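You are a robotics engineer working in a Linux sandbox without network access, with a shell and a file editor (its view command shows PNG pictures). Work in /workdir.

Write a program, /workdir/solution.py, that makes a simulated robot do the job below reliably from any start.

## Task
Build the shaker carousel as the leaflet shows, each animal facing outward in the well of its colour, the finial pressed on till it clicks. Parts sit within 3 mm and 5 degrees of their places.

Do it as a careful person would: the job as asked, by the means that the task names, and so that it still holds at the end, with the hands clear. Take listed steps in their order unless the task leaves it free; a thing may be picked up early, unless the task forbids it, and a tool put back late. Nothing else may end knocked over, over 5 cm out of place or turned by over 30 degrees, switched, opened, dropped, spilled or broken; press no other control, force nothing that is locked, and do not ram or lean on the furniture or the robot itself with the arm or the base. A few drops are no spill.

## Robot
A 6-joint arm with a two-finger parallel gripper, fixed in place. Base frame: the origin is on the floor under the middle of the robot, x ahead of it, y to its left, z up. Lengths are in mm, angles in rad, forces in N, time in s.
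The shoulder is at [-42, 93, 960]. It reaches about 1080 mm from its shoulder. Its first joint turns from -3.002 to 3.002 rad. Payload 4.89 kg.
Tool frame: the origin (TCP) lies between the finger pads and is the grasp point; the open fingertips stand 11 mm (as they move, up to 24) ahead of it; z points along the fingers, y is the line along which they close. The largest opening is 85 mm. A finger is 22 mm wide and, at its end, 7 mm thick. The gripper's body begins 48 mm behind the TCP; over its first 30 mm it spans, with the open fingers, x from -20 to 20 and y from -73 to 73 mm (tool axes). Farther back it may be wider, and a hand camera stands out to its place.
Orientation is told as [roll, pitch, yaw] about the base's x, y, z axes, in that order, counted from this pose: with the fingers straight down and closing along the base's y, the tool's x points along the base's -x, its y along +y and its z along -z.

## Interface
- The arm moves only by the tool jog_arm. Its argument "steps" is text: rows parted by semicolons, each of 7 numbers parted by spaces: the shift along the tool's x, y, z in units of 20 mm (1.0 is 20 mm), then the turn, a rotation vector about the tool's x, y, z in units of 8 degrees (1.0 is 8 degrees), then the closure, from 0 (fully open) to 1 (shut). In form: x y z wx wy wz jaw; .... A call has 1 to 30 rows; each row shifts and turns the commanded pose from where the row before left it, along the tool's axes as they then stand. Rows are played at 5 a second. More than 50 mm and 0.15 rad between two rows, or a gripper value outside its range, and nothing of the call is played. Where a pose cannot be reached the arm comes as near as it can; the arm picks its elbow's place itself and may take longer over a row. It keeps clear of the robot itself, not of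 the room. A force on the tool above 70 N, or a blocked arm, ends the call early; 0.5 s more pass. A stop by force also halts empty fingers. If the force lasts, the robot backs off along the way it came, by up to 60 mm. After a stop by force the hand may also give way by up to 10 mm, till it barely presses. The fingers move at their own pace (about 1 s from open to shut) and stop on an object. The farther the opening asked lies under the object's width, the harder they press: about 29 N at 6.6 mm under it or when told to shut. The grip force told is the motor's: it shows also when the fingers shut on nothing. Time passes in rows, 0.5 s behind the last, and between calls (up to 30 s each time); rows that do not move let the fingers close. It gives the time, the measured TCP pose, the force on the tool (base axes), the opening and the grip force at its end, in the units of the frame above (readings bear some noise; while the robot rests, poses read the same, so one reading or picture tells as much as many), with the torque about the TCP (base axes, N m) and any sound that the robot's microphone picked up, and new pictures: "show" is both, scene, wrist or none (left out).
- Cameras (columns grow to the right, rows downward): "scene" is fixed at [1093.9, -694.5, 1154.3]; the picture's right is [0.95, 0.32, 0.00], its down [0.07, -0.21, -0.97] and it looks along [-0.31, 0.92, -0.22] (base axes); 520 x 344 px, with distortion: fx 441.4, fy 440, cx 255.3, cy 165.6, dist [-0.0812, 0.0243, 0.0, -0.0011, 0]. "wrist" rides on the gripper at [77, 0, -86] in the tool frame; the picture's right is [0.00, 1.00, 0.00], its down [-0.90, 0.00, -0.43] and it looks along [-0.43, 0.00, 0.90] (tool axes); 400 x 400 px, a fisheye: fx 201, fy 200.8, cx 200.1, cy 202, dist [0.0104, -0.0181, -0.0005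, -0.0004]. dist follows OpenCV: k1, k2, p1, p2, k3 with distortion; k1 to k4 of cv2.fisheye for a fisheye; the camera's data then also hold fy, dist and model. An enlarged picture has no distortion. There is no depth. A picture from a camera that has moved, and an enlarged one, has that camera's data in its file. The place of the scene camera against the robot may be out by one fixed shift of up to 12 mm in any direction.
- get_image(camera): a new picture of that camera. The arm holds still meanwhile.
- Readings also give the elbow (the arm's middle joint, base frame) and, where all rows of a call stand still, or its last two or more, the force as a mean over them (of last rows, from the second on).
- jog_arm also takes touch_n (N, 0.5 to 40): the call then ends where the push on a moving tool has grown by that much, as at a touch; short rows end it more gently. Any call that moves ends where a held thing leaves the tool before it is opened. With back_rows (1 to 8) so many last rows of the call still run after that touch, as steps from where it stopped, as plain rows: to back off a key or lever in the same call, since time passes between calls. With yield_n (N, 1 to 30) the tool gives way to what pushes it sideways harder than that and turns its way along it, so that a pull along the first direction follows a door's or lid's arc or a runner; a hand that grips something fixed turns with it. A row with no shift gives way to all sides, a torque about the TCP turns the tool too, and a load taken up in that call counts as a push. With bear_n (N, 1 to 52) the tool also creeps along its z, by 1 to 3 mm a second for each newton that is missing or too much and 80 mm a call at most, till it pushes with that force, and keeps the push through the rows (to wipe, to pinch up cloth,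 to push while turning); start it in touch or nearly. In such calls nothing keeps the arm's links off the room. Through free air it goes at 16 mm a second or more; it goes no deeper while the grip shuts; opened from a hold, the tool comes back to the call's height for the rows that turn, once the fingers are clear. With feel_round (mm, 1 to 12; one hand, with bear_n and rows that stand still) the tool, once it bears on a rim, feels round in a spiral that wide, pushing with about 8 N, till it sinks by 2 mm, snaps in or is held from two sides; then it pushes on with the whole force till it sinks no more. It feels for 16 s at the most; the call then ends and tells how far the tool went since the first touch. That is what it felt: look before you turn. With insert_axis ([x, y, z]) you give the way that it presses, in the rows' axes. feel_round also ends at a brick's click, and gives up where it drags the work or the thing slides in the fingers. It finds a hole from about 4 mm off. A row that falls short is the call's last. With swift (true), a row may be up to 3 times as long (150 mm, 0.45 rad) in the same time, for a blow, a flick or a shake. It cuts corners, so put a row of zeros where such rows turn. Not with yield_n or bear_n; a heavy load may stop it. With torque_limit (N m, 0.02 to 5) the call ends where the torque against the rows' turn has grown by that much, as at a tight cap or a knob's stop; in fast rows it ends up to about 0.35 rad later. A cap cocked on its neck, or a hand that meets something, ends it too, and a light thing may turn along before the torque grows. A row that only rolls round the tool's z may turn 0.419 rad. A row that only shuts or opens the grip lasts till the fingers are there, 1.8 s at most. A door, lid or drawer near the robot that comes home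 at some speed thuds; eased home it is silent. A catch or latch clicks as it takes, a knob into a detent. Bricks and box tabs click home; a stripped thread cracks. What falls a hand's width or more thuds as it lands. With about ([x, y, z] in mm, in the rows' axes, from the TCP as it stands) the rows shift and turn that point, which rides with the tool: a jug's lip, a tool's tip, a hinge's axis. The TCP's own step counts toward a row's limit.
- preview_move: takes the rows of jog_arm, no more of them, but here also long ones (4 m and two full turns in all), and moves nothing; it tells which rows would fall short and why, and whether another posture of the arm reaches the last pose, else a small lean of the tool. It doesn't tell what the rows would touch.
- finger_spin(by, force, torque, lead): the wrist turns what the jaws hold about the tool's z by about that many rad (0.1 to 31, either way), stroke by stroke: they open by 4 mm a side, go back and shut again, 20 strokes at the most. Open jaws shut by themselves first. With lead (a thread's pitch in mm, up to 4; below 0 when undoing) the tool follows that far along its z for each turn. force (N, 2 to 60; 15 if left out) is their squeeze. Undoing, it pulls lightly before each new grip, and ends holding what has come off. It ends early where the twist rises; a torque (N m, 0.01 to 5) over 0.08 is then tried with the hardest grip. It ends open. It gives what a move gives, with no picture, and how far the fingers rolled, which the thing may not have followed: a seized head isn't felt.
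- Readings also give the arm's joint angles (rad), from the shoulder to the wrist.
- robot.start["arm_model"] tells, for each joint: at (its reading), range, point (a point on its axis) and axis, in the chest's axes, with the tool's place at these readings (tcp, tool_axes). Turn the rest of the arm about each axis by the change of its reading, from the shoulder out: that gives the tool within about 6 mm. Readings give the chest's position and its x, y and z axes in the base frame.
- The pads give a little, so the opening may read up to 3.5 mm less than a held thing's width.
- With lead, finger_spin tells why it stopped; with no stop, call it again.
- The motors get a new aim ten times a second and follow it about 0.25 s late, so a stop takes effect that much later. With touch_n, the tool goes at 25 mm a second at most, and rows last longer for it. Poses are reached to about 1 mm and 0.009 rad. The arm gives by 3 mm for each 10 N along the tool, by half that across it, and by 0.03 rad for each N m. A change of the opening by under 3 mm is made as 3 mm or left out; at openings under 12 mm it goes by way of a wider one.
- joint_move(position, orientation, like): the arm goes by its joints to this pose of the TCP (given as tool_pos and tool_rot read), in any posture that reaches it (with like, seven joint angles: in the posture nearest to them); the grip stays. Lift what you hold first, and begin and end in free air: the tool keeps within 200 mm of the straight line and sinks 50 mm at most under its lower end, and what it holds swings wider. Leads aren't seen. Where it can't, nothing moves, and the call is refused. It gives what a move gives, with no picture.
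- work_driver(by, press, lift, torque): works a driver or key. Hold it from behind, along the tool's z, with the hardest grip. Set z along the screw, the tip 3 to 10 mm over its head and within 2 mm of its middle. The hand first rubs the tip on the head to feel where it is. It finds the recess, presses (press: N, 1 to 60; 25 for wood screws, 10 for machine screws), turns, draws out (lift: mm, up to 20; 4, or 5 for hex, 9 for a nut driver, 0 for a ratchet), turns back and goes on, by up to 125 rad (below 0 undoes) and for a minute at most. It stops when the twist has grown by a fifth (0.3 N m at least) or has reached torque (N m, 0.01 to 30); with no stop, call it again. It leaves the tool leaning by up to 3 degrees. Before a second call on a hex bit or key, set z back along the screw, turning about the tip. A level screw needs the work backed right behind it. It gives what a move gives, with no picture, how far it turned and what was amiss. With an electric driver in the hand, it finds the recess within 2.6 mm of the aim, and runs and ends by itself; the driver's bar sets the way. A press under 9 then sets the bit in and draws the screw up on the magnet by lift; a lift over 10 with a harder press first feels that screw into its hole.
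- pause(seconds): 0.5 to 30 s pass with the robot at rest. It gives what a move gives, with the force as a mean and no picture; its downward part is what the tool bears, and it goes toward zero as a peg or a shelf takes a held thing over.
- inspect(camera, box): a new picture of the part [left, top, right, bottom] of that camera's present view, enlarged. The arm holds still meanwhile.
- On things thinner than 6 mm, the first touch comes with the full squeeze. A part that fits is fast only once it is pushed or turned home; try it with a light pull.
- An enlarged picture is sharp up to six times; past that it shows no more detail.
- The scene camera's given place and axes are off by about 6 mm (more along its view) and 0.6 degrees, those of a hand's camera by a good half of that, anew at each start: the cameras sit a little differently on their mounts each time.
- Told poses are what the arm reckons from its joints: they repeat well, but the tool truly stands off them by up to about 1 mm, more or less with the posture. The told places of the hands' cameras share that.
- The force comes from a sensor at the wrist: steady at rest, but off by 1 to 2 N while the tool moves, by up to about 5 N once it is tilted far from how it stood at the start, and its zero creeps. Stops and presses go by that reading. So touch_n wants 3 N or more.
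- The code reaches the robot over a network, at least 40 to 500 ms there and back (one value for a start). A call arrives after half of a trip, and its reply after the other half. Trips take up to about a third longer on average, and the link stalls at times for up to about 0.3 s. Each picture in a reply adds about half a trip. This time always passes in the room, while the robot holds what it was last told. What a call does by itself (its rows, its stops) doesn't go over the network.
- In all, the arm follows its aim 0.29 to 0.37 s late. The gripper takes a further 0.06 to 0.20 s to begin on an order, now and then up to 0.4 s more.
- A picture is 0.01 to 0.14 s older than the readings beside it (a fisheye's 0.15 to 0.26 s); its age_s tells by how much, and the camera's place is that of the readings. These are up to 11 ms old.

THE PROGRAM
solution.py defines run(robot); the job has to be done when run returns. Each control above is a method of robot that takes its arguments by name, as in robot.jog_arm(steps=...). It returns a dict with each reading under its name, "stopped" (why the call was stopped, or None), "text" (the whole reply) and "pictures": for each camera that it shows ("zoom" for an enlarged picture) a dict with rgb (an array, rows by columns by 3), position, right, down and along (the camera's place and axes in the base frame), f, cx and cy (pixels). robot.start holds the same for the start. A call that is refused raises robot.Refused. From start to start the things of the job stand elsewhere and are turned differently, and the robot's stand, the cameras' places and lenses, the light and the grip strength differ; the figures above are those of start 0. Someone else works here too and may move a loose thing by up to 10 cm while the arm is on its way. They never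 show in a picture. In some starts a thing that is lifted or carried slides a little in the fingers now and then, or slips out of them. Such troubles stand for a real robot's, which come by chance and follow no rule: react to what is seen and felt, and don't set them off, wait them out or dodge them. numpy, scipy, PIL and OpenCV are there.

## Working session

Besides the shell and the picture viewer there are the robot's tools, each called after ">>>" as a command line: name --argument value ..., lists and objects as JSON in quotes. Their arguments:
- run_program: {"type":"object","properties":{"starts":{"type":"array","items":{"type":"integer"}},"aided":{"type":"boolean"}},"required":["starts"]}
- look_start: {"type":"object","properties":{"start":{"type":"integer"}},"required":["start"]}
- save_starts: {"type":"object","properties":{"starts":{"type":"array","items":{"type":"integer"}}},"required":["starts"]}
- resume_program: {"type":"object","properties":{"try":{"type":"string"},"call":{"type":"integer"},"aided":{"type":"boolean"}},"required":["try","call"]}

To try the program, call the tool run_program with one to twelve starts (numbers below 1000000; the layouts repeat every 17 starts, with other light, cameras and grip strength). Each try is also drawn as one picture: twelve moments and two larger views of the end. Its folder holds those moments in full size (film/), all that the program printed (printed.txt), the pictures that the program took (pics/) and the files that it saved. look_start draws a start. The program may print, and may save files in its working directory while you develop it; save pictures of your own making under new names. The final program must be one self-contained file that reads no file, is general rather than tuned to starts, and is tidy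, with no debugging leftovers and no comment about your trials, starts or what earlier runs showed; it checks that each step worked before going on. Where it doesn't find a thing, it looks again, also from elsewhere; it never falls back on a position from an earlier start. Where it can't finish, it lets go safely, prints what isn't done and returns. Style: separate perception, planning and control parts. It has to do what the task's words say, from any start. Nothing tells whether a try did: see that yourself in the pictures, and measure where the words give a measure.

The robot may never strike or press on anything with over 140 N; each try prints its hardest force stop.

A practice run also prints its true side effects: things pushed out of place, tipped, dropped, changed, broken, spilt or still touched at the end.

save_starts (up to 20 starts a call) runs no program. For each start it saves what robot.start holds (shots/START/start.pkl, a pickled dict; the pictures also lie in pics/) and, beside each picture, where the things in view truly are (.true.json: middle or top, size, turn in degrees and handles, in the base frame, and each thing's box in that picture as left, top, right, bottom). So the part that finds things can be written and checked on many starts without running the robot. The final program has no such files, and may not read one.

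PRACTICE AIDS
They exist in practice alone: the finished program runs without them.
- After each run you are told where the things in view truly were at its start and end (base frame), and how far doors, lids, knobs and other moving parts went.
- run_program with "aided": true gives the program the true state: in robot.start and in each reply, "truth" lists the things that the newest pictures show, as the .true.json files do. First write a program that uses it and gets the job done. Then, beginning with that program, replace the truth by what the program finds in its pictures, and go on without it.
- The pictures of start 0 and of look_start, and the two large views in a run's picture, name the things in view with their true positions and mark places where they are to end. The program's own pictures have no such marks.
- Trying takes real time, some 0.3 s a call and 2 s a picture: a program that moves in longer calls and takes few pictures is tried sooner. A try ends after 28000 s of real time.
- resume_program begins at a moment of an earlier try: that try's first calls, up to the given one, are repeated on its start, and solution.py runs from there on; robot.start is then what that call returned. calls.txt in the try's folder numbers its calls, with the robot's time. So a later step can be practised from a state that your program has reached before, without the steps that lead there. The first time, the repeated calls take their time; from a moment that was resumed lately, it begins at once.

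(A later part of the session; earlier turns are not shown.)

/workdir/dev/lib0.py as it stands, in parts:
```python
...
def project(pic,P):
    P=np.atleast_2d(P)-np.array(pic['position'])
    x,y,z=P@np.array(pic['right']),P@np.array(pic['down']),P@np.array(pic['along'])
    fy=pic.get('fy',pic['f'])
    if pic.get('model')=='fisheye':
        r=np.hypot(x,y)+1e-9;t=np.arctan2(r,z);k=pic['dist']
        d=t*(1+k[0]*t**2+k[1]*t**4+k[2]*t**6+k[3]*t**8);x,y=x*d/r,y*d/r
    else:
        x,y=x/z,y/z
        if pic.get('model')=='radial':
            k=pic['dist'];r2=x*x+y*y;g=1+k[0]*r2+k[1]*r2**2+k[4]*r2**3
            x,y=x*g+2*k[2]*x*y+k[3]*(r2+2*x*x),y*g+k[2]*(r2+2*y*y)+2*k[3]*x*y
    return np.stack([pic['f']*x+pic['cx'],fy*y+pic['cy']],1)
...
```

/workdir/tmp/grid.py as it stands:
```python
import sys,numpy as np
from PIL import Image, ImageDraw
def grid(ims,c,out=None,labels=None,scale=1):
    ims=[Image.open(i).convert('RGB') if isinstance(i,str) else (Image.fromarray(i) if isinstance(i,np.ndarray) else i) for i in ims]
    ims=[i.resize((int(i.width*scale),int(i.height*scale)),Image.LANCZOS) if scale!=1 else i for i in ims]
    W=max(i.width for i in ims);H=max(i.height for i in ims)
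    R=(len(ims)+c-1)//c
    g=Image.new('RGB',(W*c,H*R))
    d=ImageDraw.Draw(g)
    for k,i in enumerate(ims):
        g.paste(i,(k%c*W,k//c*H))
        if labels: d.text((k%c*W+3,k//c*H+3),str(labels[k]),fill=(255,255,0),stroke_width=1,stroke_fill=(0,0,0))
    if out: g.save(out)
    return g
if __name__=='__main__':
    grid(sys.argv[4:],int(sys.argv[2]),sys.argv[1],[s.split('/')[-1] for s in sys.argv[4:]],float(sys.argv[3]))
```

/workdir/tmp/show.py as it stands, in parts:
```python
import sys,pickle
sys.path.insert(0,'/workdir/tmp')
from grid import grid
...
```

>>> run_program --starts '[7,11]' --aided true

```text
start 7: the program ran to its end; ended at 226 s after 122 calls; force stops 0; side effects: none; picture: runs/006_start7/film.png
truly, at the start (base frame, mm): carousel foot middle [601.0, 101.0, 778.0], turned 71.0 degrees; brass bearing middle [854.0, 204.0, 745.0], turned -132.0 degrees; large tray middle [831.0, 377.0, 754.0], turned 177.0 degrees; hen shaker middle [653.0, -239.0, 771.0], turned 129.0 degrees; pig shaker middle [891.0, -123.0, 761.0], turned -97.0 degrees; fox shaker middle [656.0, -317.0, 778.0], turned 63.0 degrees; rabbit shaker middle [496.0, -63.0, 776.0], turned -26.0 degrees; bear shaker middle [500.0, -361.0, 775.0], turned 83.0 degrees; owl shaker middle [598.0, -70.0, 774.0], turned -11.0 degrees; cat shaker middle [544.0, -168.0, 778.0], turned -130.0 degrees; thick column middle [568.0, 489.0, 796.0], turned -133.0 degrees; small tray middle [853.0, 14.0, 754.0], turned 104.0 degrees; hen shaker middle [556.0, -272.0, 771.0], turned 100.0 degrees; owl shaker middle [763.0, -135.0, 774.0], turned 104.0 degrees; dog shaker middle [479.0, -127.0, 778.0], turned -2.0 degrees; bear shaker middle [855.0, -190.0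, 775.0], turned 130.0 degrees
truly, at the end (base frame, mm): carousel foot middle [601.0, 101.0, 778.0], turned 71.0 degrees; brass bearing middle [854.0, 204.0, 745.0], turned -132.0 degrees; large tray middle [831.0, 377.0, 754.0], turned 177.0 degrees; hen shaker middle [653.0, -239.0, 771.0], turned 129.0 degrees; pig shaker middle [891.0, -123.0, 761.0], turned -97.0 degrees; fox shaker middle [656.0, -317.0, 778.0], turned 63.0 degrees; rabbit shaker middle [496.0, -63.0, 776.0], turned -26.0 degrees; bear shaker middle [500.0, -361.0, 775.0], turned 83.0 degrees; owl shaker middle [598.0, -70.0, 774.0], turned -11.0 degrees; cat shaker middle [544.0, -168.0, 778.0], turned -130.0 degrees; thick column middle [568.0, 489.0, 796.0], turned -133.0 degrees; small tray middle [853.0, 14.0, 754.0], turned 104.0 degrees; hen shaker middle [556.0, -272.0, 771.0], turned 100.0 degrees; owl shaker middle [763.0, -135.0, 774.0], turned 104.0 degrees; dog shaker middle [479.0, -127.0, 778.0], turned -2.0 degrees; bear shaker middle [855.0, -190.0, 775.0], turned 130.0 degrees
3] F [-1.6, 1.7, 0.4] w 85.2 None q [-1.318, 0.391, 0.0, 1.878, 1.99, 1.058, -2.098]
go [ 484.8 -452.9  869.4] err [-0.  0. -1.] [-0.001  0.008  0.005] F [-0.6, 1.2, -1.0] w 85.2 None q [-1.154, 0.658, 0.0, 1.379, 1.534, 1.272, -2.639]
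go [ 609.9 -360.3  900. ] err [-0.3 -0.4  1.1] [-0.003 -0.009 -0.   ] F [-0.9, -0.6, -0.1] w 85.2 None q [-0.787, 0.49, 0.0, 1.595, 2.094, 1.566, -0.195]
go [ 735.  -267.6  872.4] err [ 0.3 -0.6 -0.5] [ 0.003  0.006 -0.002] F [0.8, -2.1, -0.2] w 85.2 None q [-0.412, 0.904, 0.0, 0.962, 1.504, 2.039, 2.258]
go [ 684.8 -228.4  872.4] err [-0.1  0.2  0. ] [ 0.002 -0.006 -0.002] F [-0.5, -1.8, 0.5] w 85.2 None q [-0.353, 0.614, 0.0, 1.597, 2.241, 2.147, 1.527]
go [ 621.1 -230.6  872.4] err [-0.1  0.3  0.2] [-0.003  0.    -0.001] F [-2.0, -0.1, 0.9] w 85.2 None q [-0.464, 0.44, 0.0, 2.059, 2.958, 1.946, 0.635]
go [ 724.  -353.2  932. ] err [ 0.3 -0.4 -0.5] [-0.002  0.007 -0.003] F [-0.5, 0.4, -0.8] w 85.2 None q [-0.667, 0.681, 0.0, 1.192, 1.868, 1.576, -0.175]
go [ 573.8 -273.3  872.4] err [ 0.  -0.5  0. ] [ 0.002 -0.002  0.001] F [-2.3, 0.2, 0.5] w 85.2 None q [-0.794, 0.347, 0.0, 2.26, 3.166, 1.4, -0.258]
go [ 564.9 -336.4  872.4] err [0.4 0.2 0.4] [ 0.002 -0.003  0.003] F [-2.5, 1.1, 0.5] w 85.2 None q [-1.03, 0.377, 0.0, 2.068, 2.653, 1.023, -1.183]
go [ 598.6 -390.4  872.4] err [ 0.1  0.4 -0.8] [ 0.    -0.003 -0.003] F [-1.2, 1.1, -0.6] w 85.2 None q [-1.026, 0.586, 0.0, 1.573, 1.934, 1.03, -1.995]
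go [ 659.2 -410.1  872.4] err [-0.3 -0.1 -0.6] [-0.002  0.004 -0.001] F [0.1, 1.2, -0.8] w 85.2 None q [-0.897, 0.902, 0.0, 0.932, 1.351, 1.243, -2.583]
go [749.4 -75.7 900. ] err [-0.6  0.2  0.9] [-0.     0.002  0.003] F [-0.9, -0.8, -0.6] w 85.2 None q [-0.304, 0.571, 0.0, 1.463, 2.032, 1.571, -0.49]
go [839.9 258.9 854.1] err [-0.8 -0.3  0.7] [ 0.001 -0.003 -0.003] F [-1.1, -1.0, 0.0] w 85.2 None q [0.244, 0.948, 0.0, 0.941, 1.894, 1.871, 1.566]
go [799.4 219.2 854.1] err [ 0.9 -0.4  0.3] [-0.     0.     0.007] F [-1.8, 0.1, 0.2] w 85.2 None q [0.15, 0.719, 0.0, 1.454, 2.449, 1.691, 0.4]
go [928.6 223.2 889. ] err [-0.4 -0.3 -0.8] [-0.003  0.004 -0.003] F [-1.0, -0.5, -0.6] w 85.2 None q [0.101, 1.199, 0.0, 0.332, 1.525, 1.573, -0.145]
go [813.5 164.3 854.1] err [-0.2  0.3 -0.1] [ 0.005 -0.002 -0.004] F [-0.4, 0.5, 0.3] w 85.2 None q [-0.03, 0.705, 0.0, 1.461, 2.381, 1.353, -0.775]
go [868.1 149.1 854.1] err [ 0.8  0.3 -0.3] [ 0.    -0.001  0.003] F [0.8, 0.4, -1.1] w 85.2 None q [-0.066, 0.946, 0.0, 0.92, 1.77, 1.286, -1.904]

start 11: the program ran to its end; ended at 227 s after 131 calls; force stops 0; side effects: none; picture: runs/006_start11/film.png
truly, at the start (base frame, mm): carousel foot middle [479.0, 612.0, 778.0], turned -48.0 degrees; brass bearing middle [284.0, 731.0, 745.0], turned 154.0 degrees; large tray middle [377.0, 933.0, 754.0], turned 112.0 degrees; hen shaker middle [571.0, 410.0, 771.0], turned -48.0 degrees; pig shaker middle [512.0, 338.0, 761.0], turned 123.0 degrees; fox shaker middle [407.0, 458.0, 778.0], turned -66.0 degrees; rabbit shaker middle [767.0, 183.0, 776.0], turned -29.0 degrees; bear shaker middle [779.0, 270.0, 775.0], turned -27.0 degrees; owl shaker middle [655.0, 300.0, 774.0], turned -99.0 degrees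; cat shaker middle [558.0, 284.0, 778.0], turned 15.0 degrees; thick column middle [346.0, 521.0, 796.0], turned -4.0 degrees; small tray middle [751.0, 532.0, 754.0], turned -59.0 degrees; hen shaker middle [668.0, 181.0, 771.0], turned -130.0 degrees; owl shaker middle [888.0, 303.0, 774.0], turned 115.0 degrees; dog shaker middle [606.0, 357.0, 778.0], turned 139.0 degrees; bear shaker middle [444.0, 383.0, 775.0], turned 35.0 degrees
truly, at the end (base frame, mm): carousel foot middle [479.0, 612.0, 778.0], turned -48.0 degrees; brass bearing middle [284.0, 731.0, 745.0], turned 154.0 degrees; large tray middle [377.0, 933.0, 754.0], turned 112.0 degrees; hen shaker middle [571.0, 410.0, 771.0], turned -48.0 degrees; pig shaker middle [512.0, 338.0, 761.0], turned 123.0 degrees; fox shaker middle [407.0, 458.0, 778.0], turned -66.0 degrees; rabbit shaker middle [767.0, 183.0, 776.0], turned -29.0 degrees; bear shaker middle [779.0, 270.0, 775.0], turned -27.0 degrees; owl shaker middle [655.0, 300.0, 774.0], turned -99.0 degrees; cat shaker middle [558.0, 284.0, 778.0], turned 15.0 degrees; thick column middle [346.0, 521.0, 796.0], turned -4.0 degrees; small tray middle [751.0, 532.0, 754.0], turned -59.0 degrees; hen shaker middle [668.0, 181.0, 771.0], turned -130.0 degrees; owl shaker middle [888.0, 303.0, 774.0], turned 115.0 degrees; dog shaker middle [606.0, 357.0, 778.0], turned 139.0 degrees; bear shaker middle [444.0, 383.0, 775.0], turned 35.0 degrees
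.4] err [ 0.5 -0.4 -0.2] [ 0.005 -0.001 -0.004] F [-1.4, -0.8, 2.1] w 85.3 None q [-0.086, 0.37, 0.0, 2.098, 2.674, 1.019, -1.189]
go [681.9 210.8 868.4] err [-0.2  0.6 -0.5] [-0.007  0.008  0.005] F [-0.1, -0.8, 0.7] w 85.3 None q [-0.073, 0.581, 0.0, 1.587, 1.929, 1.042, -2.004]
go [732.9 248.9 868.4] err [-0.1  0.3  0.3] [ 0.001 -0.006 -0.002] F [0.8, -1.4, -0.9] w 85.3 None q [0.054, 0.878, 0.0, 0.986, 1.384, 1.239, -2.59]
go [568.6 456.2 923.8] err [ 0.1 -0.1 -0.1] [-0.002 -0.003  0.001] F [0.1, -0.3, 0.9] w 85.3 None q [0.534, 0.524, 0.0, 1.475, 2.0, 1.574, -0.489]
go [404.3 663.1 923.8] err [-0.3  0.1  0.7] [-0.002  0.001  0.002] F [-0.5, 0.8, 1.3] w 85.3 None q [1.009, 0.709, 0.0, 1.189, 1.885, 1.869, 1.609]
go [397.4 572.9 923.8] err [-0.1  0.1  0.2] [-0.002 -0.001 -0.002] F [-0.8, 0.7, 2.4] w 85.3 None q [0.883, 0.415, 0.0, 1.752, 2.44, 1.696, 0.421]
go [522.5 675.5 972. ] err [ 0.2 -0.  -0.7] [ 0.004 -0.001 -0.   ] F [-0.7, -0.4, 0.9] w 85.3 None q [0.805, 0.84, 0.0, 0.812, 1.653, 1.569, -0.164]
go [472.1 521.7 923.8] err [-0.3 -0.6  0.4] [ 0.003 -0.    -0.   ] F [0.0, -0.4, 1.6] w 85.3 None q [0.613, 0.4, 0.0, 1.756, 2.351, 1.337, -0.859]
go [553.7 560.9 923.8] err [ 0.2  0.4 -1.2] [-0.006  0.004  0.004] F [-0.1, -0.7, -0.4] w 85.3 None q [0.579, 0.707, 0.0, 1.166, 1.747, 1.297, -1.983]
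go [412.6 673.8 922.6] err [0.1 0.7 1.4] [-0.001  0.002 -0.003] F [-0.5, -0.1, 1.0] w 85.3 None q [0.911, 0.705, 0.0, 1.169, 1.873, 1.571, 0.316]
go [271.3 786.2 854.1] err [-0.2 -0.2 -0.5] [ 0.006 -0.004  0.001] F [-1.2, 1.2, 0.9] w 85.3 None q [1.194, 1.1, 0.0, 0.583, 1.442, 1.742, 2.559]
go [229.8 747.6 854.1] err [0.2 0.2 1. ] [-0.004  0.004 -0.001] F [-0.8, 0.8, 1.9] w 85.3 None q [1.265, 0.815, 0.0, 1.189, 2.002, 1.868, 1.562]
go [242.5 692.4 854.1] err [ 0.3  0.  -0.5] [-0.001 -0.001 -0.001] F [-0.9, 0.3, 1.9] w 85.3 None q [1.166, 0.614, 0.0, 1.648, 2.536, 1.693, 0.401]
go [306.6 804.6 889. ] err [-0.9  0.3 -0.1] [0.002 0.    0.003] F [-0.5, -0.1, 1.2] w 85.3 None q [1.114, 0.951, 0.0, 0.815, 1.766, 1.567, -0.162]
go [296.7 675.8 854.1] err [ 0.1 -0.6  0.9] [ 0.002 -0.001  0.002] F [0.1, -0.9, 1.4] w 85.3 None q [0.969, 0.597, 0.0, 1.653, 2.457, 1.351, -0.806]
go [338.2 714.4 854.1] err [ 0.6  0.5 -0.4] [ 0.001 -0.002 -0.005] F [-0.1, -1.0, -0.3] w 85.3 None q [0.934, 0.803, 0.0, 1.189, 1.894, 1.288, -1.92]
go [325.5 769.6 854.1] err [-0.6 -0.4 -0. ] [-0.006 -0.     0.   ] F [0.0, -0.3, -0.5] w 85.3 None q [1.049, 1.117, 0.0, 0.536, 1.36, 1.487, -2.855]
```

```bash
cd /workdir; cat > dev/p1_geometry.py <<'E'
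"""Builds the shaker carousel as its leaflet shows.

Parts of this file: geometry, the kit's shapes, perception, planning, control, and the job itself.
Lengths are in mm, angles in rad. A pose is a 4 x 4 matrix. A part's frame lies in the middle of its
underside, with z along its axis and, for an animal, x the way that it faces.
"""
from dataclasses import dataclass, field

import cv2
import numpy as np
from scipy import ndimage
from scipy.optimize import linear_sum_assignment
from scipy.spatial import cKDTree
from scipy.spatial.transform import Rotation

# ======================================================================================================
# Geometry
# ======================================================================================================

UP = np.array([0.0, 0.0, 1.0])


def norm(v):
    return np.linalg.norm(v, axis=-1)


def unit(v):
    v = np.asarray(v, float)
    return v / (norm(v)[..., None] + 1e-12)


def wrap(angle):
    return (angle + np.pi) % (2 * np.pi) - np.pi


def heading(angle):
    return np.array([np.cos(angle), np.sin(angle), 0.0])


def azimuth(v):
    return np.arctan2(v[1], v[0])


def turn(vector):
    return Rotation.from_rotvec(vector).as_matrix()


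def turn_vector(matrix):
    return Rotation.from_matrix(matrix).as_rotvec()


def frame(position=(0, 0, 0), axes=np.eye(3)):
    pose = np.eye(4)
    pose[:3, :3], pose[:3, 3] = axes, position
    return pose


def standing(position, yaw=0.0):
    return frame(position, turn(yaw * UP))


def shifted(pose, shift):
    return frame(pose[:3, 3] + shift, pose[:3, :3])


def raised(pose, height):
    return shifted(pose, height * UP)


def turned_about(pose, point, vector):
    axes = turn(vector)
    return frame(point + axes @ (pose[:3, 3] - point), axes @ pose[:3, :3])


def inverse(pose):
    return frame(-pose[:3, :3].T @ pose[:3, 3], pose[:3, :3].T)


def apply(pose, points):
    return np.asarray(points, float) @ pose[:3, :3].T + pose[:3, 3]


def yaw_of(pose):
    return np.arctan2(pose[1, 0] - pose[0, 1], pose[0, 0] + pose[1, 1])


def tilt_of(pose):
    return np.arccos(np.clip(pose[2, 2], -1, 1))


def across(axis):
    """Two unit vectors square to an axis and to each other."""
    first = unit(np.cross(axis, UP if abs(axis[2]) < 0.9 else [0, 1, 0]))
    return first, np.cross(axis, first)


def circle(count):
    angles = np.arange(count) * 2 * np.pi / count
    return np.stack([np.cos(angles), np.sin(angles)], 1)


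class Ball:
    """An ellipsoid, pitched about y, then rolled about x and turned about z (degrees)."""

    def __init__(self, x, y, z, rx, ry, rz, pitch=0.0, roll=0.0, yaw=0.0):
        self.centre, self.radii = np.array([x, y, z], float), np.array([rx, ry, rz], float)
        self.axes = Rotation.from_euler("yxz", [pitch, roll, yaw], degrees=True).as_matrix()
        self.circle = circle(int(np.clip(5 * self.radii.mean(), 8, 64)))

    def outline(self, eye):
        eye = (eye - self.centre) @ self.axes / self.radii
        first, second = across(unit(eye))
        size = np.sqrt(max(1 - 1 / (eye @ eye), 0))
        points = eye / (eye @ eye) + size * self.circle @ [first, second]
        tangents = self.circle @ [second, -first]
        return self.centre + points * self.radii @ self.axes.T, tangents * self.radii @ self.axes.T

    def hides(self, points, eye):
        scale = self.axes / (self.radii - 0.1)
        start, way = (points - self.centre) @ scale, (eye - points) @ scale
        share = np.clip(-(start * way).sum(1) / (way * way).sum(1), 0, 1)
        return norm(start + share[:, None] * way) < 1

    def skin(self, spacing):
        count = int(4 * np.pi * self.radii.mean() ** 2 / spacing ** 2) + 6
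        height = (np.arange(count) + 0.5) * 2 / count - 1
        angle, ring = np.arange(count) * 2.399963, np.sqrt(1 - height ** 2)
        sphere = np.stack([ring * np.cos(angle), ring * np.sin(angle), height], 1)
        return self.centre + sphere * self.radii @ self.axes.T


class Cone:
    """A cylinder or a cut cone between two points."""

    def __init__(self, x0, y0, z0, r0, x1, y1, z1, r1):
        self.start, end = np.array([x0, y0, z0], float), np.array([x1, y1, z1], float)
        self.length, self.axis = norm(end - self.start), unit(end - self.start)
        self.radius, self.slope = r0, (r1 - r0) / self.length
        self.plane = np.array(across(self.axis))
        self.rims = [Ring(*centre, r, self.axis) for centre, r in ((self.start, r0), (end, r1)) if r > 1]
        self.stations = np.arange(1, self.length - 0.5, 1.5)[:, None]

    def outline(self, eye):
        curves = [rim.outline(eye) for rim in self.rims]
        side = self.plane @ (eye - self.start)
        cosine = (self.radius + self.slope * (eye - self.start) @ self.axis) / (norm(side) + 1e-9)
        if abs(cosine) < 1:
            for angle in azimuth(side) + np.arccos(cosine) * np.array([-1, 1]):
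                out = heading(angle)[:2] @ self.plane
                line = self.axis + self.slope * out
                points = self.start + self.radius * out + self.stations * line
                curves.append((points, np.broadcast_to(line, points.shape)))
        return [np.vstack(column) for column in zip(*curves)]

    def hides(self, points, eye):
        start, way = points - self.start, eye - points
        height, climb = start @ self.axis, way @ self.axis + 1e-9
        ends = np.sort([(0.05 - height) / climb, (self.length - 0.05 - height) / climb], 0)
        enter, leave = np.maximum(ends[0], 0), np.minimum(ends[1], 1)
        side, drift = start @ self.plane.T, way @ self.plane.T
        radius, growth = self.radius - 0.1 + self.slope * height, self.slope * climb
        a = (drift * drift).sum(1) - growth ** 2
        b = (side * drift).sum(1) - radius * growth
        shares = np.array([enter, leave, np.clip(-b / (a + 1e-12), enter, leave)])
        outside = a * shares ** 2 + 2 * b * shares + (side * side).sum(1) - radius ** 2
        return (enter < leave) & (outside.min(0) < 0)

    def skin(self, spacing):
        end = self.radius + self.slope * self.length
        steps = int(self.length * np.hypot(1, self.slope) / spacing) + 2
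        levels = [(h, self.radius + self.slope * h) for h in np.linspace(0, self.length, steps)]
        levels += [(self.length, r) for r in np.arange(end - spacing, 0, -spacing)]
        return np.vstack([self.start + h * self.axis + r * circle(int(6.3 * r / spacing) + 4) @ self.plane
                          for h, r in levels])


class Ring:
    """A circular edge that hides nothing: the mouth of a hole, the border of a stripe."""

    def __init__(self, x, y, z, radius, axis=UP):
        first, second = across(axis)
        around = circle(int(np.clip(4 * radius, 12, 72)))
        self.points = [x, y, z] + radius * around @ [first, second]
        self.tangents = around @ [second, -first]

    def outline(self, eye):
        return self.points, self.tangents


class Line:
    """A straight edge that hides nothing."""

    def __init__(self, x0, y0, z0, x1, y1, z1):
        self.points = np.linspace([x0, y0, z0], [x1, y1, z1], 14)
        self.tangents = np.broadcast_to(self.points[1] - self.points[0], self.points.shape)

    def outline(self, eye):
        return self.points, self.tangents


class Box:
    """A box along the axes of its frame."""

    def __init__(self, low, high):
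        self.low, self.high = np.minimum(low, high), np.maximum(low, high)

    def hides(self, points, eye):
        way = eye - points + 1e-9
        ends = np.sort([(self.low - points) / way, (self.high - points) / way], 0)
        return np.maximum(ends[0].max(1), 0) < np.minimum(ends[1].min(1), 1)

    def distance(self, points):
        """Distance of points from the box; below zero inside it."""
        beyond = np.maximum(self.low - points, points - self.high)
        return norm(np.maximum(beyond, 0)) + np.minimum(beyond.max(1), 0)


class Shape:
    """A rigid thing made of solids, with further edges drawn on them."""

    def __init__(self, solids, marks=()):
        self.solids, self.marks = list(solids), list(marks)
        self.skin = np.vstack([solid.skin(4.0) for solid in self.solids])
        self.height, self.radius = self.skin[:, 2].max(), norm(self.skin[:, :2]).max()
        self.middle = UP * self.height / 2
        self.reach = norm(self.skin - self.middle).max()

    def hides(self, points, eye):
        return np.any([solid.hides(points, eye) for solid in self.solids], 0)

    def outline(self, eye):
        """The edges seen from a point of the shape's frame, as points and tangents."""
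        curves = [piece.outline(eye) for piece in self.solids + self.marks]
        points, tangents = (np.vstack(column) for column in zip(*curves))
        seen = ~self.hides(points, eye)
        return points[seen], unit(tangents[seen])
E
cat > dev/devlib.py <<'E'
import pickle,sys,time
exec(open('/workdir/dev/p1_geometry.py').read())
from scipy.optimize import least_squares
sys.path.insert(0,'/workdir/tmp')
from grid import grid
np.set_printoptions(suppress=True,precision=2,linewidth=160)
class V:
    def __init__(s,e,fromtool=False):
        p=e['pic'];s.e=e;s.rgb=p['rgb'];s.f=p['f'];s.c=np.array([p['cx'],p['cy']]);s.tag=e['tag']
        s.told=frame(p['position'],Rotation.from_matrix(np.array([p['right'],p['down'],p['along']]).T).as_matrix())
        if fromtool: s.told[:3,3]=e['p']+e['R']@[77,0,-86]
        s.pose=s.told;s.img=cv2.GaussianBlur(np.sqrt(p['rgb'].astype(np.float32)/255),(0,0),0.8)
    def project(s,P):
        q=apply(inverse(s.pose),P);return q[:,:2]/q[:,2:]*s.f+s.c
    def match(s,P,T,reach):
        u=s.project(P);t=unit(s.project(P+T*.1)-u);n=t[:,::-1]*[1,-1]
        k=np.arange(-reach-1,reach+1.01,.5)
        g=(u[:,None]+k[None,:,None]*n[:,None]).astype(np.float32)
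        prof=sum(cv2.remap(s.img,g[...,0]+np.float32(a)*t[:,:1].astype(np.float32),g[...,1]+np.float32(a)*t[:,1:].astype(np.float32),cv2.INTER_LINEAR,borderMode=cv2.BORDER_REPLICATE) for a in(-1.5,0,1.5))/3
        d=norm(prof[:,2:]-prof[:,:-2]);k=k[1:-1]
        peak=(d[:,1:-1]>=d[:,:-2])&(d[:,1:-1]>d[:,2:])
        sc=np.minimum(d[:,1:-1],.08)*peak*np.exp(-.5*(k[1:-1]/reach*1.3)**2)
        i=sc.argmax(1)+1;r=np.arange(len(P));a,b,c=d[r,i-1],d[r,i],d[r,i+1]
        off=k[i]+.25*np.clip((a-c)/(a-2*b+c-1e-9),-2,2)
        w=np.clip((b-.008)/.04,0,1)*(sc.max(1)>0)*((u>3)&(u<np.array(s.rgb.shape[1::-1])-4)).all(1)
        return u+off[:,None]*n,n,w
def load(run,**k): return [V(e,**k) for e in pickle.load(open(f'/workdir/runs/{run}/log.pkl','rb')) if 'model' not in e['pic']]
def cor(x): return frame(x[:3],turn(np.array(x[3:6])/100))
def overlay(v,shape,pose,sc=2,col=(255,255,0)):
    im=cv2.resize(v.rgb,None,fx=sc,fy=sc,interpolation=cv2.INTER_CUBIC)
    P,T=shape.outline(apply(inverse(pose),v.pose[:3,3]))
    for u in (v.project(apply(pose,P))+.5)*sc-.5: cv2.circle(im,tuple(int(round(c*16)) for c in u),14,col,-1,cv2.LINE_AA,4)
    return im
def lathe(*levels):
    return [Cone(0,0,z0,r0,0,0,z1,r1) for (z0,r0),(z1,r1) in zip(levels,levels[1:]) if z1>z0+.06]
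def alloutline(shape,eye):
    cs=[p.outline(eye) for p in shape.solids+shape.marks]
    return [np.vstack(c) for c in zip(*cs)]
def rectify(v,origin,ex,ey,xr,yr,s=5):
    X,Y=np.meshgrid(np.arange(xr[0]*s,xr[1]*s)/s,np.arange(yr[1]*s,yr[0]*s,-1)/s)
    u=v.project(np.array(origin)+X.reshape(-1,1)*ex+Y.reshape(-1,1)*ey).reshape(*X.shape,2).astype(np.float32)
    im=cv2.remap(v.rgb,u[...,0],u[...,1],cv2.INTER_CUBIC)
    im=(255*(im/255)**.75).astype(np.uint8)
    o=im.copy()
    for x in range(int(np.ceil(xr[0]/10))*10,xr[1],10):
        cv2.line(o,(int((x-xr[0])*s),0),(int((x-xr[0])*s),9999),(255,255,255),1)
    for y in range(int(np.ceil(yr[0]/10))*10,yr[1],10):
        cv2.line(o,(0,int((yr[1]-y)*s)),(9999,int((yr[1]-y)*s)),(255,255,255),1)
    im=cv2.addWeighted(im,.7,o,.3,0)
    for x in range(int(np.ceil(xr[0]/10))*10,xr[1],10): cv2.putText(im,str(x),(int((x-xr[0])*s)+1,im.shape[0]-3),0,.35,(0,0,0))
    for y in range(int(np.ceil(yr[0]/10))*10,yr[1],10): cv2.putText(im,str(y),(0,int((yr[1]-y)*s)-1),0,.35,(0,0,0))
    return im
E
cat > tmp/t.py <<'E'
exec(open('/workdir/dev/devlib.py').read())
Vs=load('005_start7')+load('004_start7')
ims=[];lab=[]
for name,c,xr,yr,s in(('thin',[492,415,740],(-25,25),(-15,125),3.5),('thick',[568,489,740],(-25,25),(-15,125),3.5),('foot',[601,101,740],(-110,110),(-50,90),3),('canopy',[806,-364,740],(-110,110),(-50,70),3),('small',[853,14,740],(-100,100),(-50,70),3),('large',[831,377,740],(-120,120),(-70,70),3)):
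    v=[v for v in Vs if v.tag==name][1]
    d=unit((c-v.pose[:3,3])*[1,1,0]);ims.append(rectify(v,c,np.cross(d,UP),UP,xr,yr,s));lab.append(name)
ims=[np.hstack(ims[:2])]+ims[2:]
grid(ims,3,'/workdir/tmp/a.png')
E
python3 tmp/t.py
```

```text
(no output)
```

View /workdir/tmp/a.png

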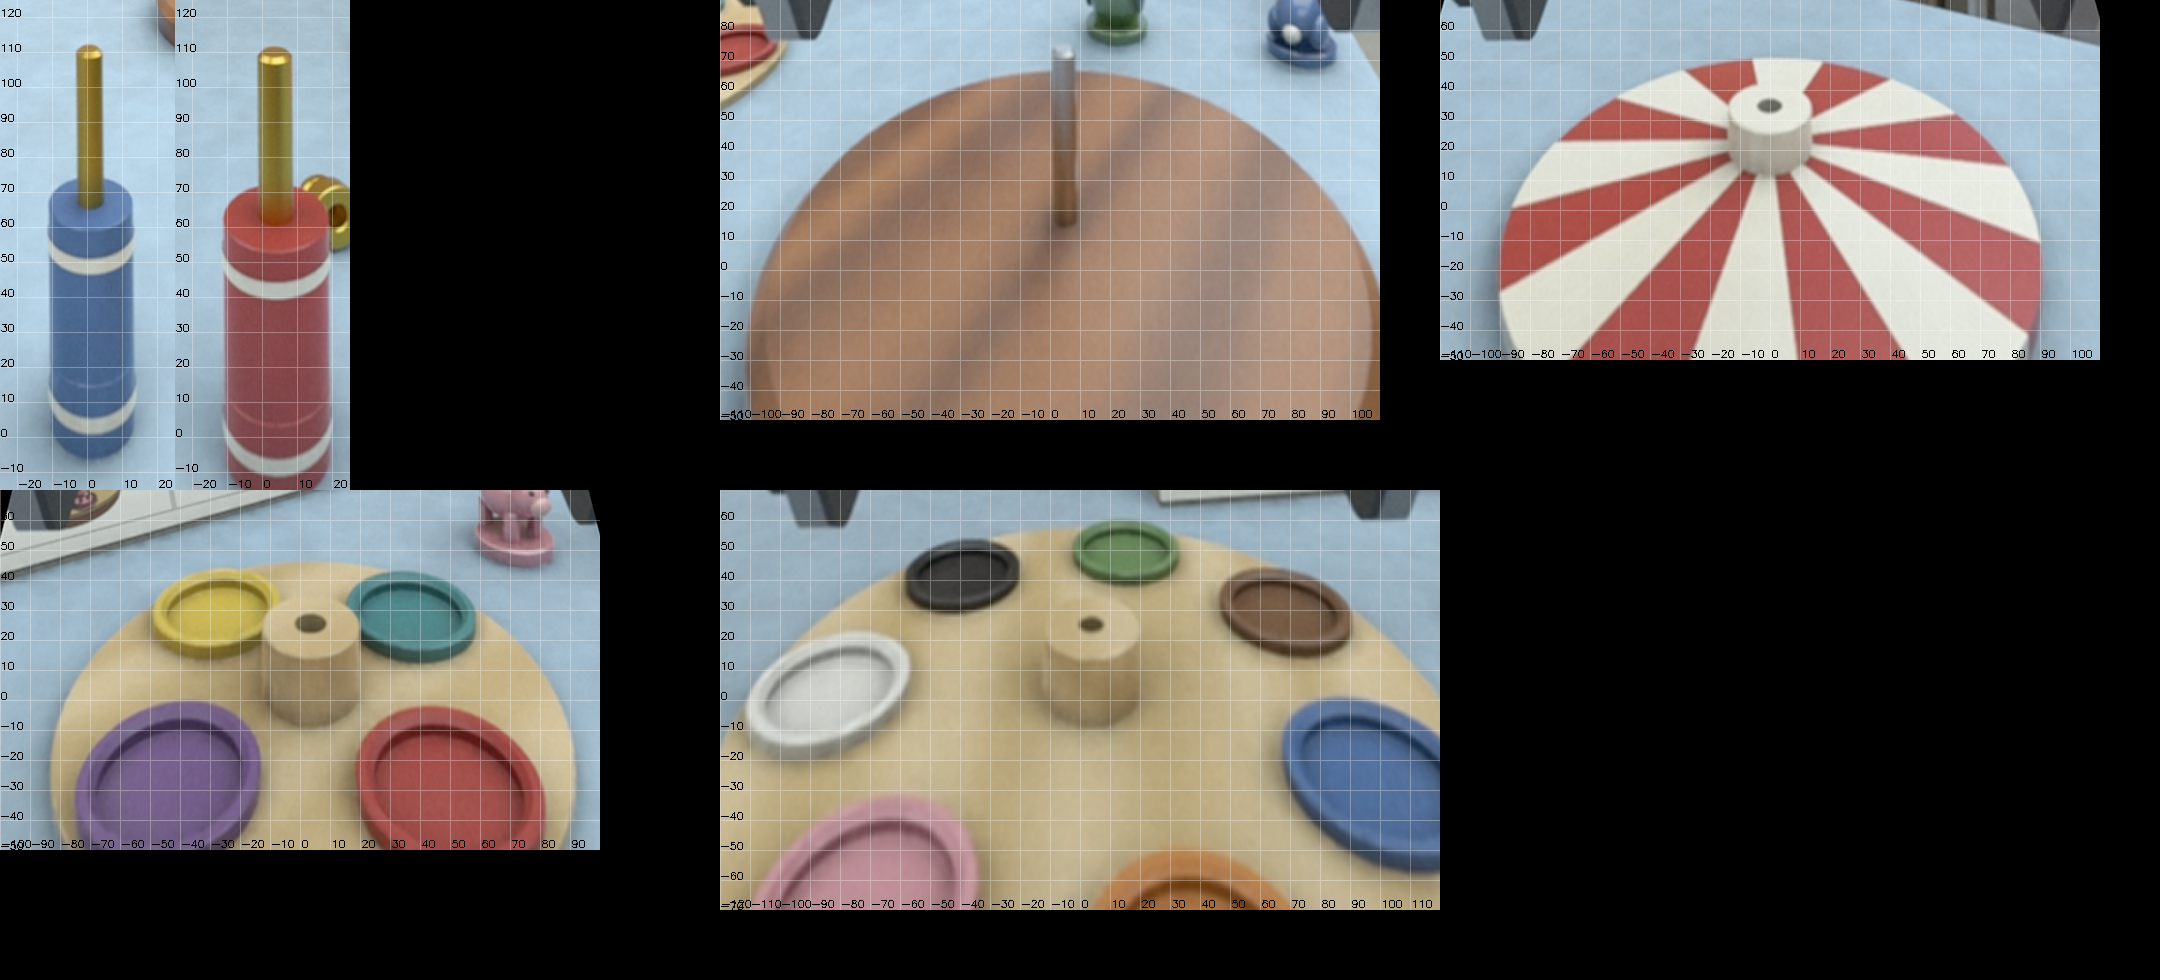

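```bash
cd /workdir; cat >> dev/devlib.py <<'E'
class FastShape(Shape):
    def __init__(s,solids,marks=()): s.solids,s.marks=list(solids),list(marks)
def bundle(types,insts,cams,reaches,viewsig=(.3,.05),freecam=True,verbose=True):
    """types: name->dict(make,x,sig); insts: list of dict(type,pose,views,cam,sig(6)); cams: name->6 vector"""
    idx={};n=0
    for k,t in types.items():
        t['x']=np.array(t['x'],float);t.setdefault('x0',t['x'].copy());idx['t',k]=np.arange(n,n+len(t['x']));n+=len(t['x'])
    for k in cams: idx['c',k]=np.arange(n,n+6);n+=6
    for i,I in enumerate(insts):
        idx['i',i]=np.arange(n,n+6);n+=6;I.setdefault('d',np.zeros(6))
        for v in I['views']:
            if ('v',id(v)) not in idx: idx['v',id(v)]=np.arange(n,n+6);n+=6
            if not hasattr(v,'d'): v.d=np.zeros(6)
    def ipose(I,d): return turned_about(shifted(I['pose'],d[:3]),I['pose'][:3,3]+d[:3],d[3:]/100)
    for reach in reaches:
        H=np.zeros((n,n));g=np.zeros(n);stat={}
        def prior(ix,x,sig):
            sig=np.broadcast_to(sig,x.shape);H[ix,ix]+=1/sig**2;g[ix]-=x/sig**2
        shapes={}
        for k,t in types.items():
            prior(idx['t',k],t['x']-t['x0'],np.array(t['sig'],float))
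            base=t['make'](t['x']);alt=[]
            for j in range(len(t['x'])):
                alt.append([t['make'](t['x']+e*np.eye(len(t['x']))[j]) for e in(.01,-.01)] if np.broadcast_to(t['sig'],t['x'].shape)[j]>1e-3 else None)
            shapes[k]=base,alt
        for k in cams:
            if freecam: prior(idx['c',k],cams[k],np.array([4,4,4,.6,.6,.6]))
            else: prior(idx['c',k],np.zeros(6),1e-4)
        done=set()
        for i,I in enumerate(insts):
            prior(idx['i',i],I['d'],np.array(I['sig'],float))
            base,alt=shapes[I['type']];pose=ipose(I,I['d']);I['fit']=pose
            for v in I['views']:
                if id(v) not in done: prior(idx['v',id(v)],v.d,np.repeat(viewsig,3));done.add(id(v))
                v.pose=shifted(v.told,v.d[:3])@cor(cams[I['cam']]+np.r_[0,0,0,v.d[3:]])
                eye=apply(inverse(pose),v.pose[:3,3]);P,T=alloutline(base,eye);vis=~base.hides(P,eye)
                W=apply(pose,P[vis]);scale=v.f/norm(eye)
                u,nn,w=v.match(W,unit(T[vis])@pose[:3,:3].T,max(2,reach*scale))
                res=lambda W,c=None:((((lambda q:q[:,:2]/q[:,2:]*v.f+v.c)(apply(inverse(v.pose if c is None else c),W)))-u)*nn).sum(1)
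                r=res(W);cols=[];ix=[]
                for j,a in enumerate(alt):
                    if a is None: continue
                    for sh,e in zip(a,(.01,-.01)):
                        Q=alloutline(sh,eye)[0]
                        if len(Q)==len(P): cols.append((res(apply(pose,Q[vis]))-r)/e);ix.append(idx['t',I['type']][j]);break
                for j in range(6):
                    e=np.eye(6)[j]*.01
                    cols.append((res(apply(ipose(I,I['d']+e),P[vis]))-r)/.01);ix.append(idx['i',i][j])
                    c=(res(W,v.pose@cor(e))-r)/.01;cols.append(c);ix.append(idx['c',I['cam']][j])
                    cols.append((res(W,shifted(v.pose,e[:3]))-r)/.01 if j<3 else c);ix.append(idx['v',id(v)][j])
                J=np.array(cols).T;s=max(.6,reach*scale/3);ww=w/(1+(r/s)**2)**2/s**2/3
                H[np.ix_(ix,ix)]+=J.T@(J*ww[:,None]);g[ix]-=J.T@(r*ww)
                stat.setdefault(I['type'],[]).append((w*(np.abs(r)<.3*scale)).sum()/len(w))
        dx=np.linalg.solve(H,g)
        for k,t in types.items(): t['x']+=dx[idx['t',k]]
        for k in cams: cams[k]=cams[k]+dx[idx['c',k]]
        done=set()
        for i,I in enumerate(insts):
            I['d']=I['d']+dx[idx['i',i]];I['fit']=ipose(I,I['d'])
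            for v in I['views']:
                if id(v) not in done: v.d=v.d+dx[idx['v',id(v)]];done.add(id(v))
        if verbose: print(reach,{k:round(float(np.mean(s)),2) for k,s in stat.items()},flush=True)
    for I in insts:
        for v in I['views']: v.pose=shifted(v.told,v.d[:3])@cor(cams[I['cam']]+np.r_[0,0,0,v.d[3:]])
def mk_foot(x): return FastShape(lathe((0,x[0]),(x[1],x[0]),(x[2],x[3]))+lathe((x[2],x[4]),(x[5]-1,x[4]),(x[5],x[4]-1)))
def mk_bearing(x): return FastShape(lathe((0,x[0]),(x[1],x[0])),[Ring(0,0,x[1],x[2])])
def mk_col(x): return FastShape(lathe((0,x[0]),(x[1],x[0]))+lathe((x[1],x[2]),(x[3]-1,x[2]),(x[3],x[2]-1)),[Ring(0,0,z,x[0]) for z in x[4:8]])
def mk_tray(n):
    def mk(x):
        s=lathe((0,x[0]),(x[1],x[0]))+lathe((x[1],x[2]),(x[3],x[2]));m=[Ring(0,0,x[3],x[4])]
        for k in range(n):
            c=x[5]*heading(k*2*np.pi/n);s.append(Cone(c[0],c[1],x[1],x[6],c[0],c[1],x[7],x[6]));m.append(Ring(c[0],c[1],x[7],x[8]))
        return FastShape(s,m)
    return mk
def mk_canopy(x):
    m=[Ring(0,0,x[4],x[5])]
    for k in range(16):
        h=heading(k*np.pi/8);f=lambda s:(x[0]+(x[3]-x[0])*s)*h+UP*(x[1]+(x[2]-x[1])*s)
        m.append(Line(*f(.03),*f(.75)))
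    return FastShape(lathe((0,x[0]),(x[1],x[0]),(x[2],x[3]),(x[4],x[3])),m)
E
cat > tmp/t.py <<'E'
exec(open('/workdir/dev/devlib.py').read())
for ft in (False,True):
  Vs=load('005_start7',fromtool=ft)+load('004_start7',fromtool=ft)+load('006_start7',fromtool=ft);V11=load('006_start11',fromtool=ft)
  types=dict(foot=dict(make=mk_foot,x=[95,15,18,92,4,76],sig=[.01,2,2,2,1,.3]),bearing=dict(make=mk_bearing,x=[21,10,5],sig=1),
   thick=dict(make=mk_col,x=[15,64,5,112,6,11,52,57],sig=2),thin=dict(make=mk_col,x=[12,68,3.5,112,7,12,55,60],sig=2))
  S=[3,3,1,.01,.01,.01]
  g=lambda L,*t:[v for v in L if v.tag in t]
  insts=[dict(type='foot',pose=frame([601,101,740]),views=g(Vs,'foot','carousel foot'),cam=7,sig=S),dict(type='bearing',pose=frame([854,204,740]),views=g(Vs,'bearing','brass bearing'),cam=7,sig=S),
   dict(type='foot',pose=frame([479,612,740]),views=g(V11,'foot'),cam=11,sig=S),dict(type='bearing',pose=frame([284,731,740]),views=g(V11,'bearing'),cam=11,sig=S),
   dict(type='thick',pose=frame([568,489,740]),views=g(Vs,'thick'),cam=7,sig=S),dict(type='thin',pose=frame([492,415,740]),views=g(Vs,'thin'),cam=7,sig=S)]
  cams={7:np.zeros(6),11:np.zeros(6)}
  bundle(types,insts,cams,[6,4,3,2,1.5,1,1,.7,.7],viewsig=(.5,.03))
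  for k,t in types.items():print(k,t['x'])
  print(cams)
  for I in insts:print(I['type'],I['fit'][:3,3],np.std([v.d for v in I['views']],0))
pickle.dump(cams,open('/workdir/tmp/cams.pkl','wb'))
grid([overlay(I['views'][k],types[I['type']]['make'](types[I['type']]['x']),I['fit'],1) for I in insts for k in (1,3)],4,'/workdir/tmp/a.png')
E
time python3 tmp/t.py
```

```text
6 {'foot': 0.04, 'bearing': 0.04, 'thick': 0.04, 'thin': 0.04}
4 {'foot': 0.05, 'bearing': 0.06, 'thick': 0.05, 'thin': 0.11}
3 {'foot': 0.09, 'bearing': 0.09, 'thick': 0.08, 'thin': 0.12}
2 {'foot': 0.1, 'bearing': 0.13, 'thick': 0.12, 'thin': 0.15}
1.5 {'foot': 0.11, 'bearing': 0.17, 'thick': 0.15, 'thin': 0.16}
1 {'foot': 0.11, 'bearing': 0.22, 'thick': 0.19, 'thin': 0.16}
1 {'foot': 0.12, 'bearing': 0.23, 'thick': 0.2, 'thin': 0.17}
0.7 {'foot': 0.14, 'bearing': 0.24, 'thick': 0.21, 'thin': 0.17}
0.7 {'foot': 0.15, 'bearing': 0.25, 'thick': 0.21, 'thin': 0.17}
foot [95.   13.96 19.71 92.54  1.78 76.09]
bearing [20.61  9.69  4.82]
thick [ 13.92  65.86   4.7  113.99   6.33  10.94  53.42  57.94]
thin [ 11.95  68.15   3.65 112.2    6.36  13.    56.25  60.6 ]
{7: array([ 0.84,  0.7 , -2.41, -0.33,  0.37,  0.81]), 11: array([ 1.97, -0.41, -3.17, -0.7 , -0.16,  0.63])}
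foot [600.77 100.57 739.74] [0.28 0.32 0.19 0.   0.   0.  ]
bearing [853.66 202.2  740.26] [0.49 0.32 0.32 0.   0.   0.  ]
foot [478.96 612.24 739.9 ] [0.15 0.27 0.06 0.   0.   0.  ]
bearing [284.12 730.55 740.35] [0.08 0.05 0.04 0.   0.   0.  ]
thick [568.21 488.28 739.53] [0.54 0.33 0.3  0.   0.   0.  ]
thin [492.26 414.79 740.94] [0.41 0.38 0.09 0.   0.   0.  ]
6 {'foot': 0.04, 'bearing': 0.04, 'thick': 0.04, 'thin': 0.03}
4 {'foot': 0.05, 'bearing': 0.05, 'thick': 0.05, 'thin': 0.08}
3 {'foot': 0.07, 'bearing': 0.08, 'thick': 0.07, 'thin': 0.1}
2 {'foot': 0.08, 'bearing': 0.1, 'thick': 0.09, 'thin': 0.14}
1.5 {'foot': 0.1, 'bearing': 0.12, 'thick': 0.11, 'thin': 0.16}
1 {'foot': 0.11, 'bearing': 0.14, 'thick': 0.13, 'thin': 0.16}
1 {'foot': 0.11, 'bearing': 0.15, 'thick': 0.14, 'thin': 0.17}
0.7 {'foot': 0.12, 'bearing': 0.15, 'thick': 0.16, 'thin': 0.17}
0.7 {'foot': 0.14, 'bearing': 0.16, 'thick': 0.17, 'thin': 0.17}
foot [95.   16.04 18.85 92.21  1.22 75.96]
bearing [20.4   9.82  4.49]
thick [ 13.68  65.32   4.55 113.53   6.25  10.5   53.04  57.57]
thin [ 11.88  67.92   3.62 111.78   6.46  13.08  56.1   60.42]
{7: array([ 0.58,  0.68, -1.1 , -0.24,  0.41,  0.84]), 11: array([ 2.41,  1.05, -2.85, -0.01, -0.32,  0.54])}
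foot [601.18 100.92 740.23] [0.3  0.23 0.16 0.   0.   0.  ]
bearing [853.53 201.94 740.24] [0.27 0.26 0.2  0.   0.   0.  ]
foot [478.82 611.16 740.06] [0.14 0.24 0.07 0.   0.   0.  ]
bearing [283.91 730.66 740.05] [0.07 0.06 0.02 0.   0.   0.  ]
thick [568.85 488.89 739.46] [0.25 0.47 0.32 0.   0.   0.  ]
thin [491.52 414.35 740.93] [0.34 0.26 0.08 0.   0.   0.  ]
real	0m6.485s
user	0m5.717s
sys	0m0.926s
```

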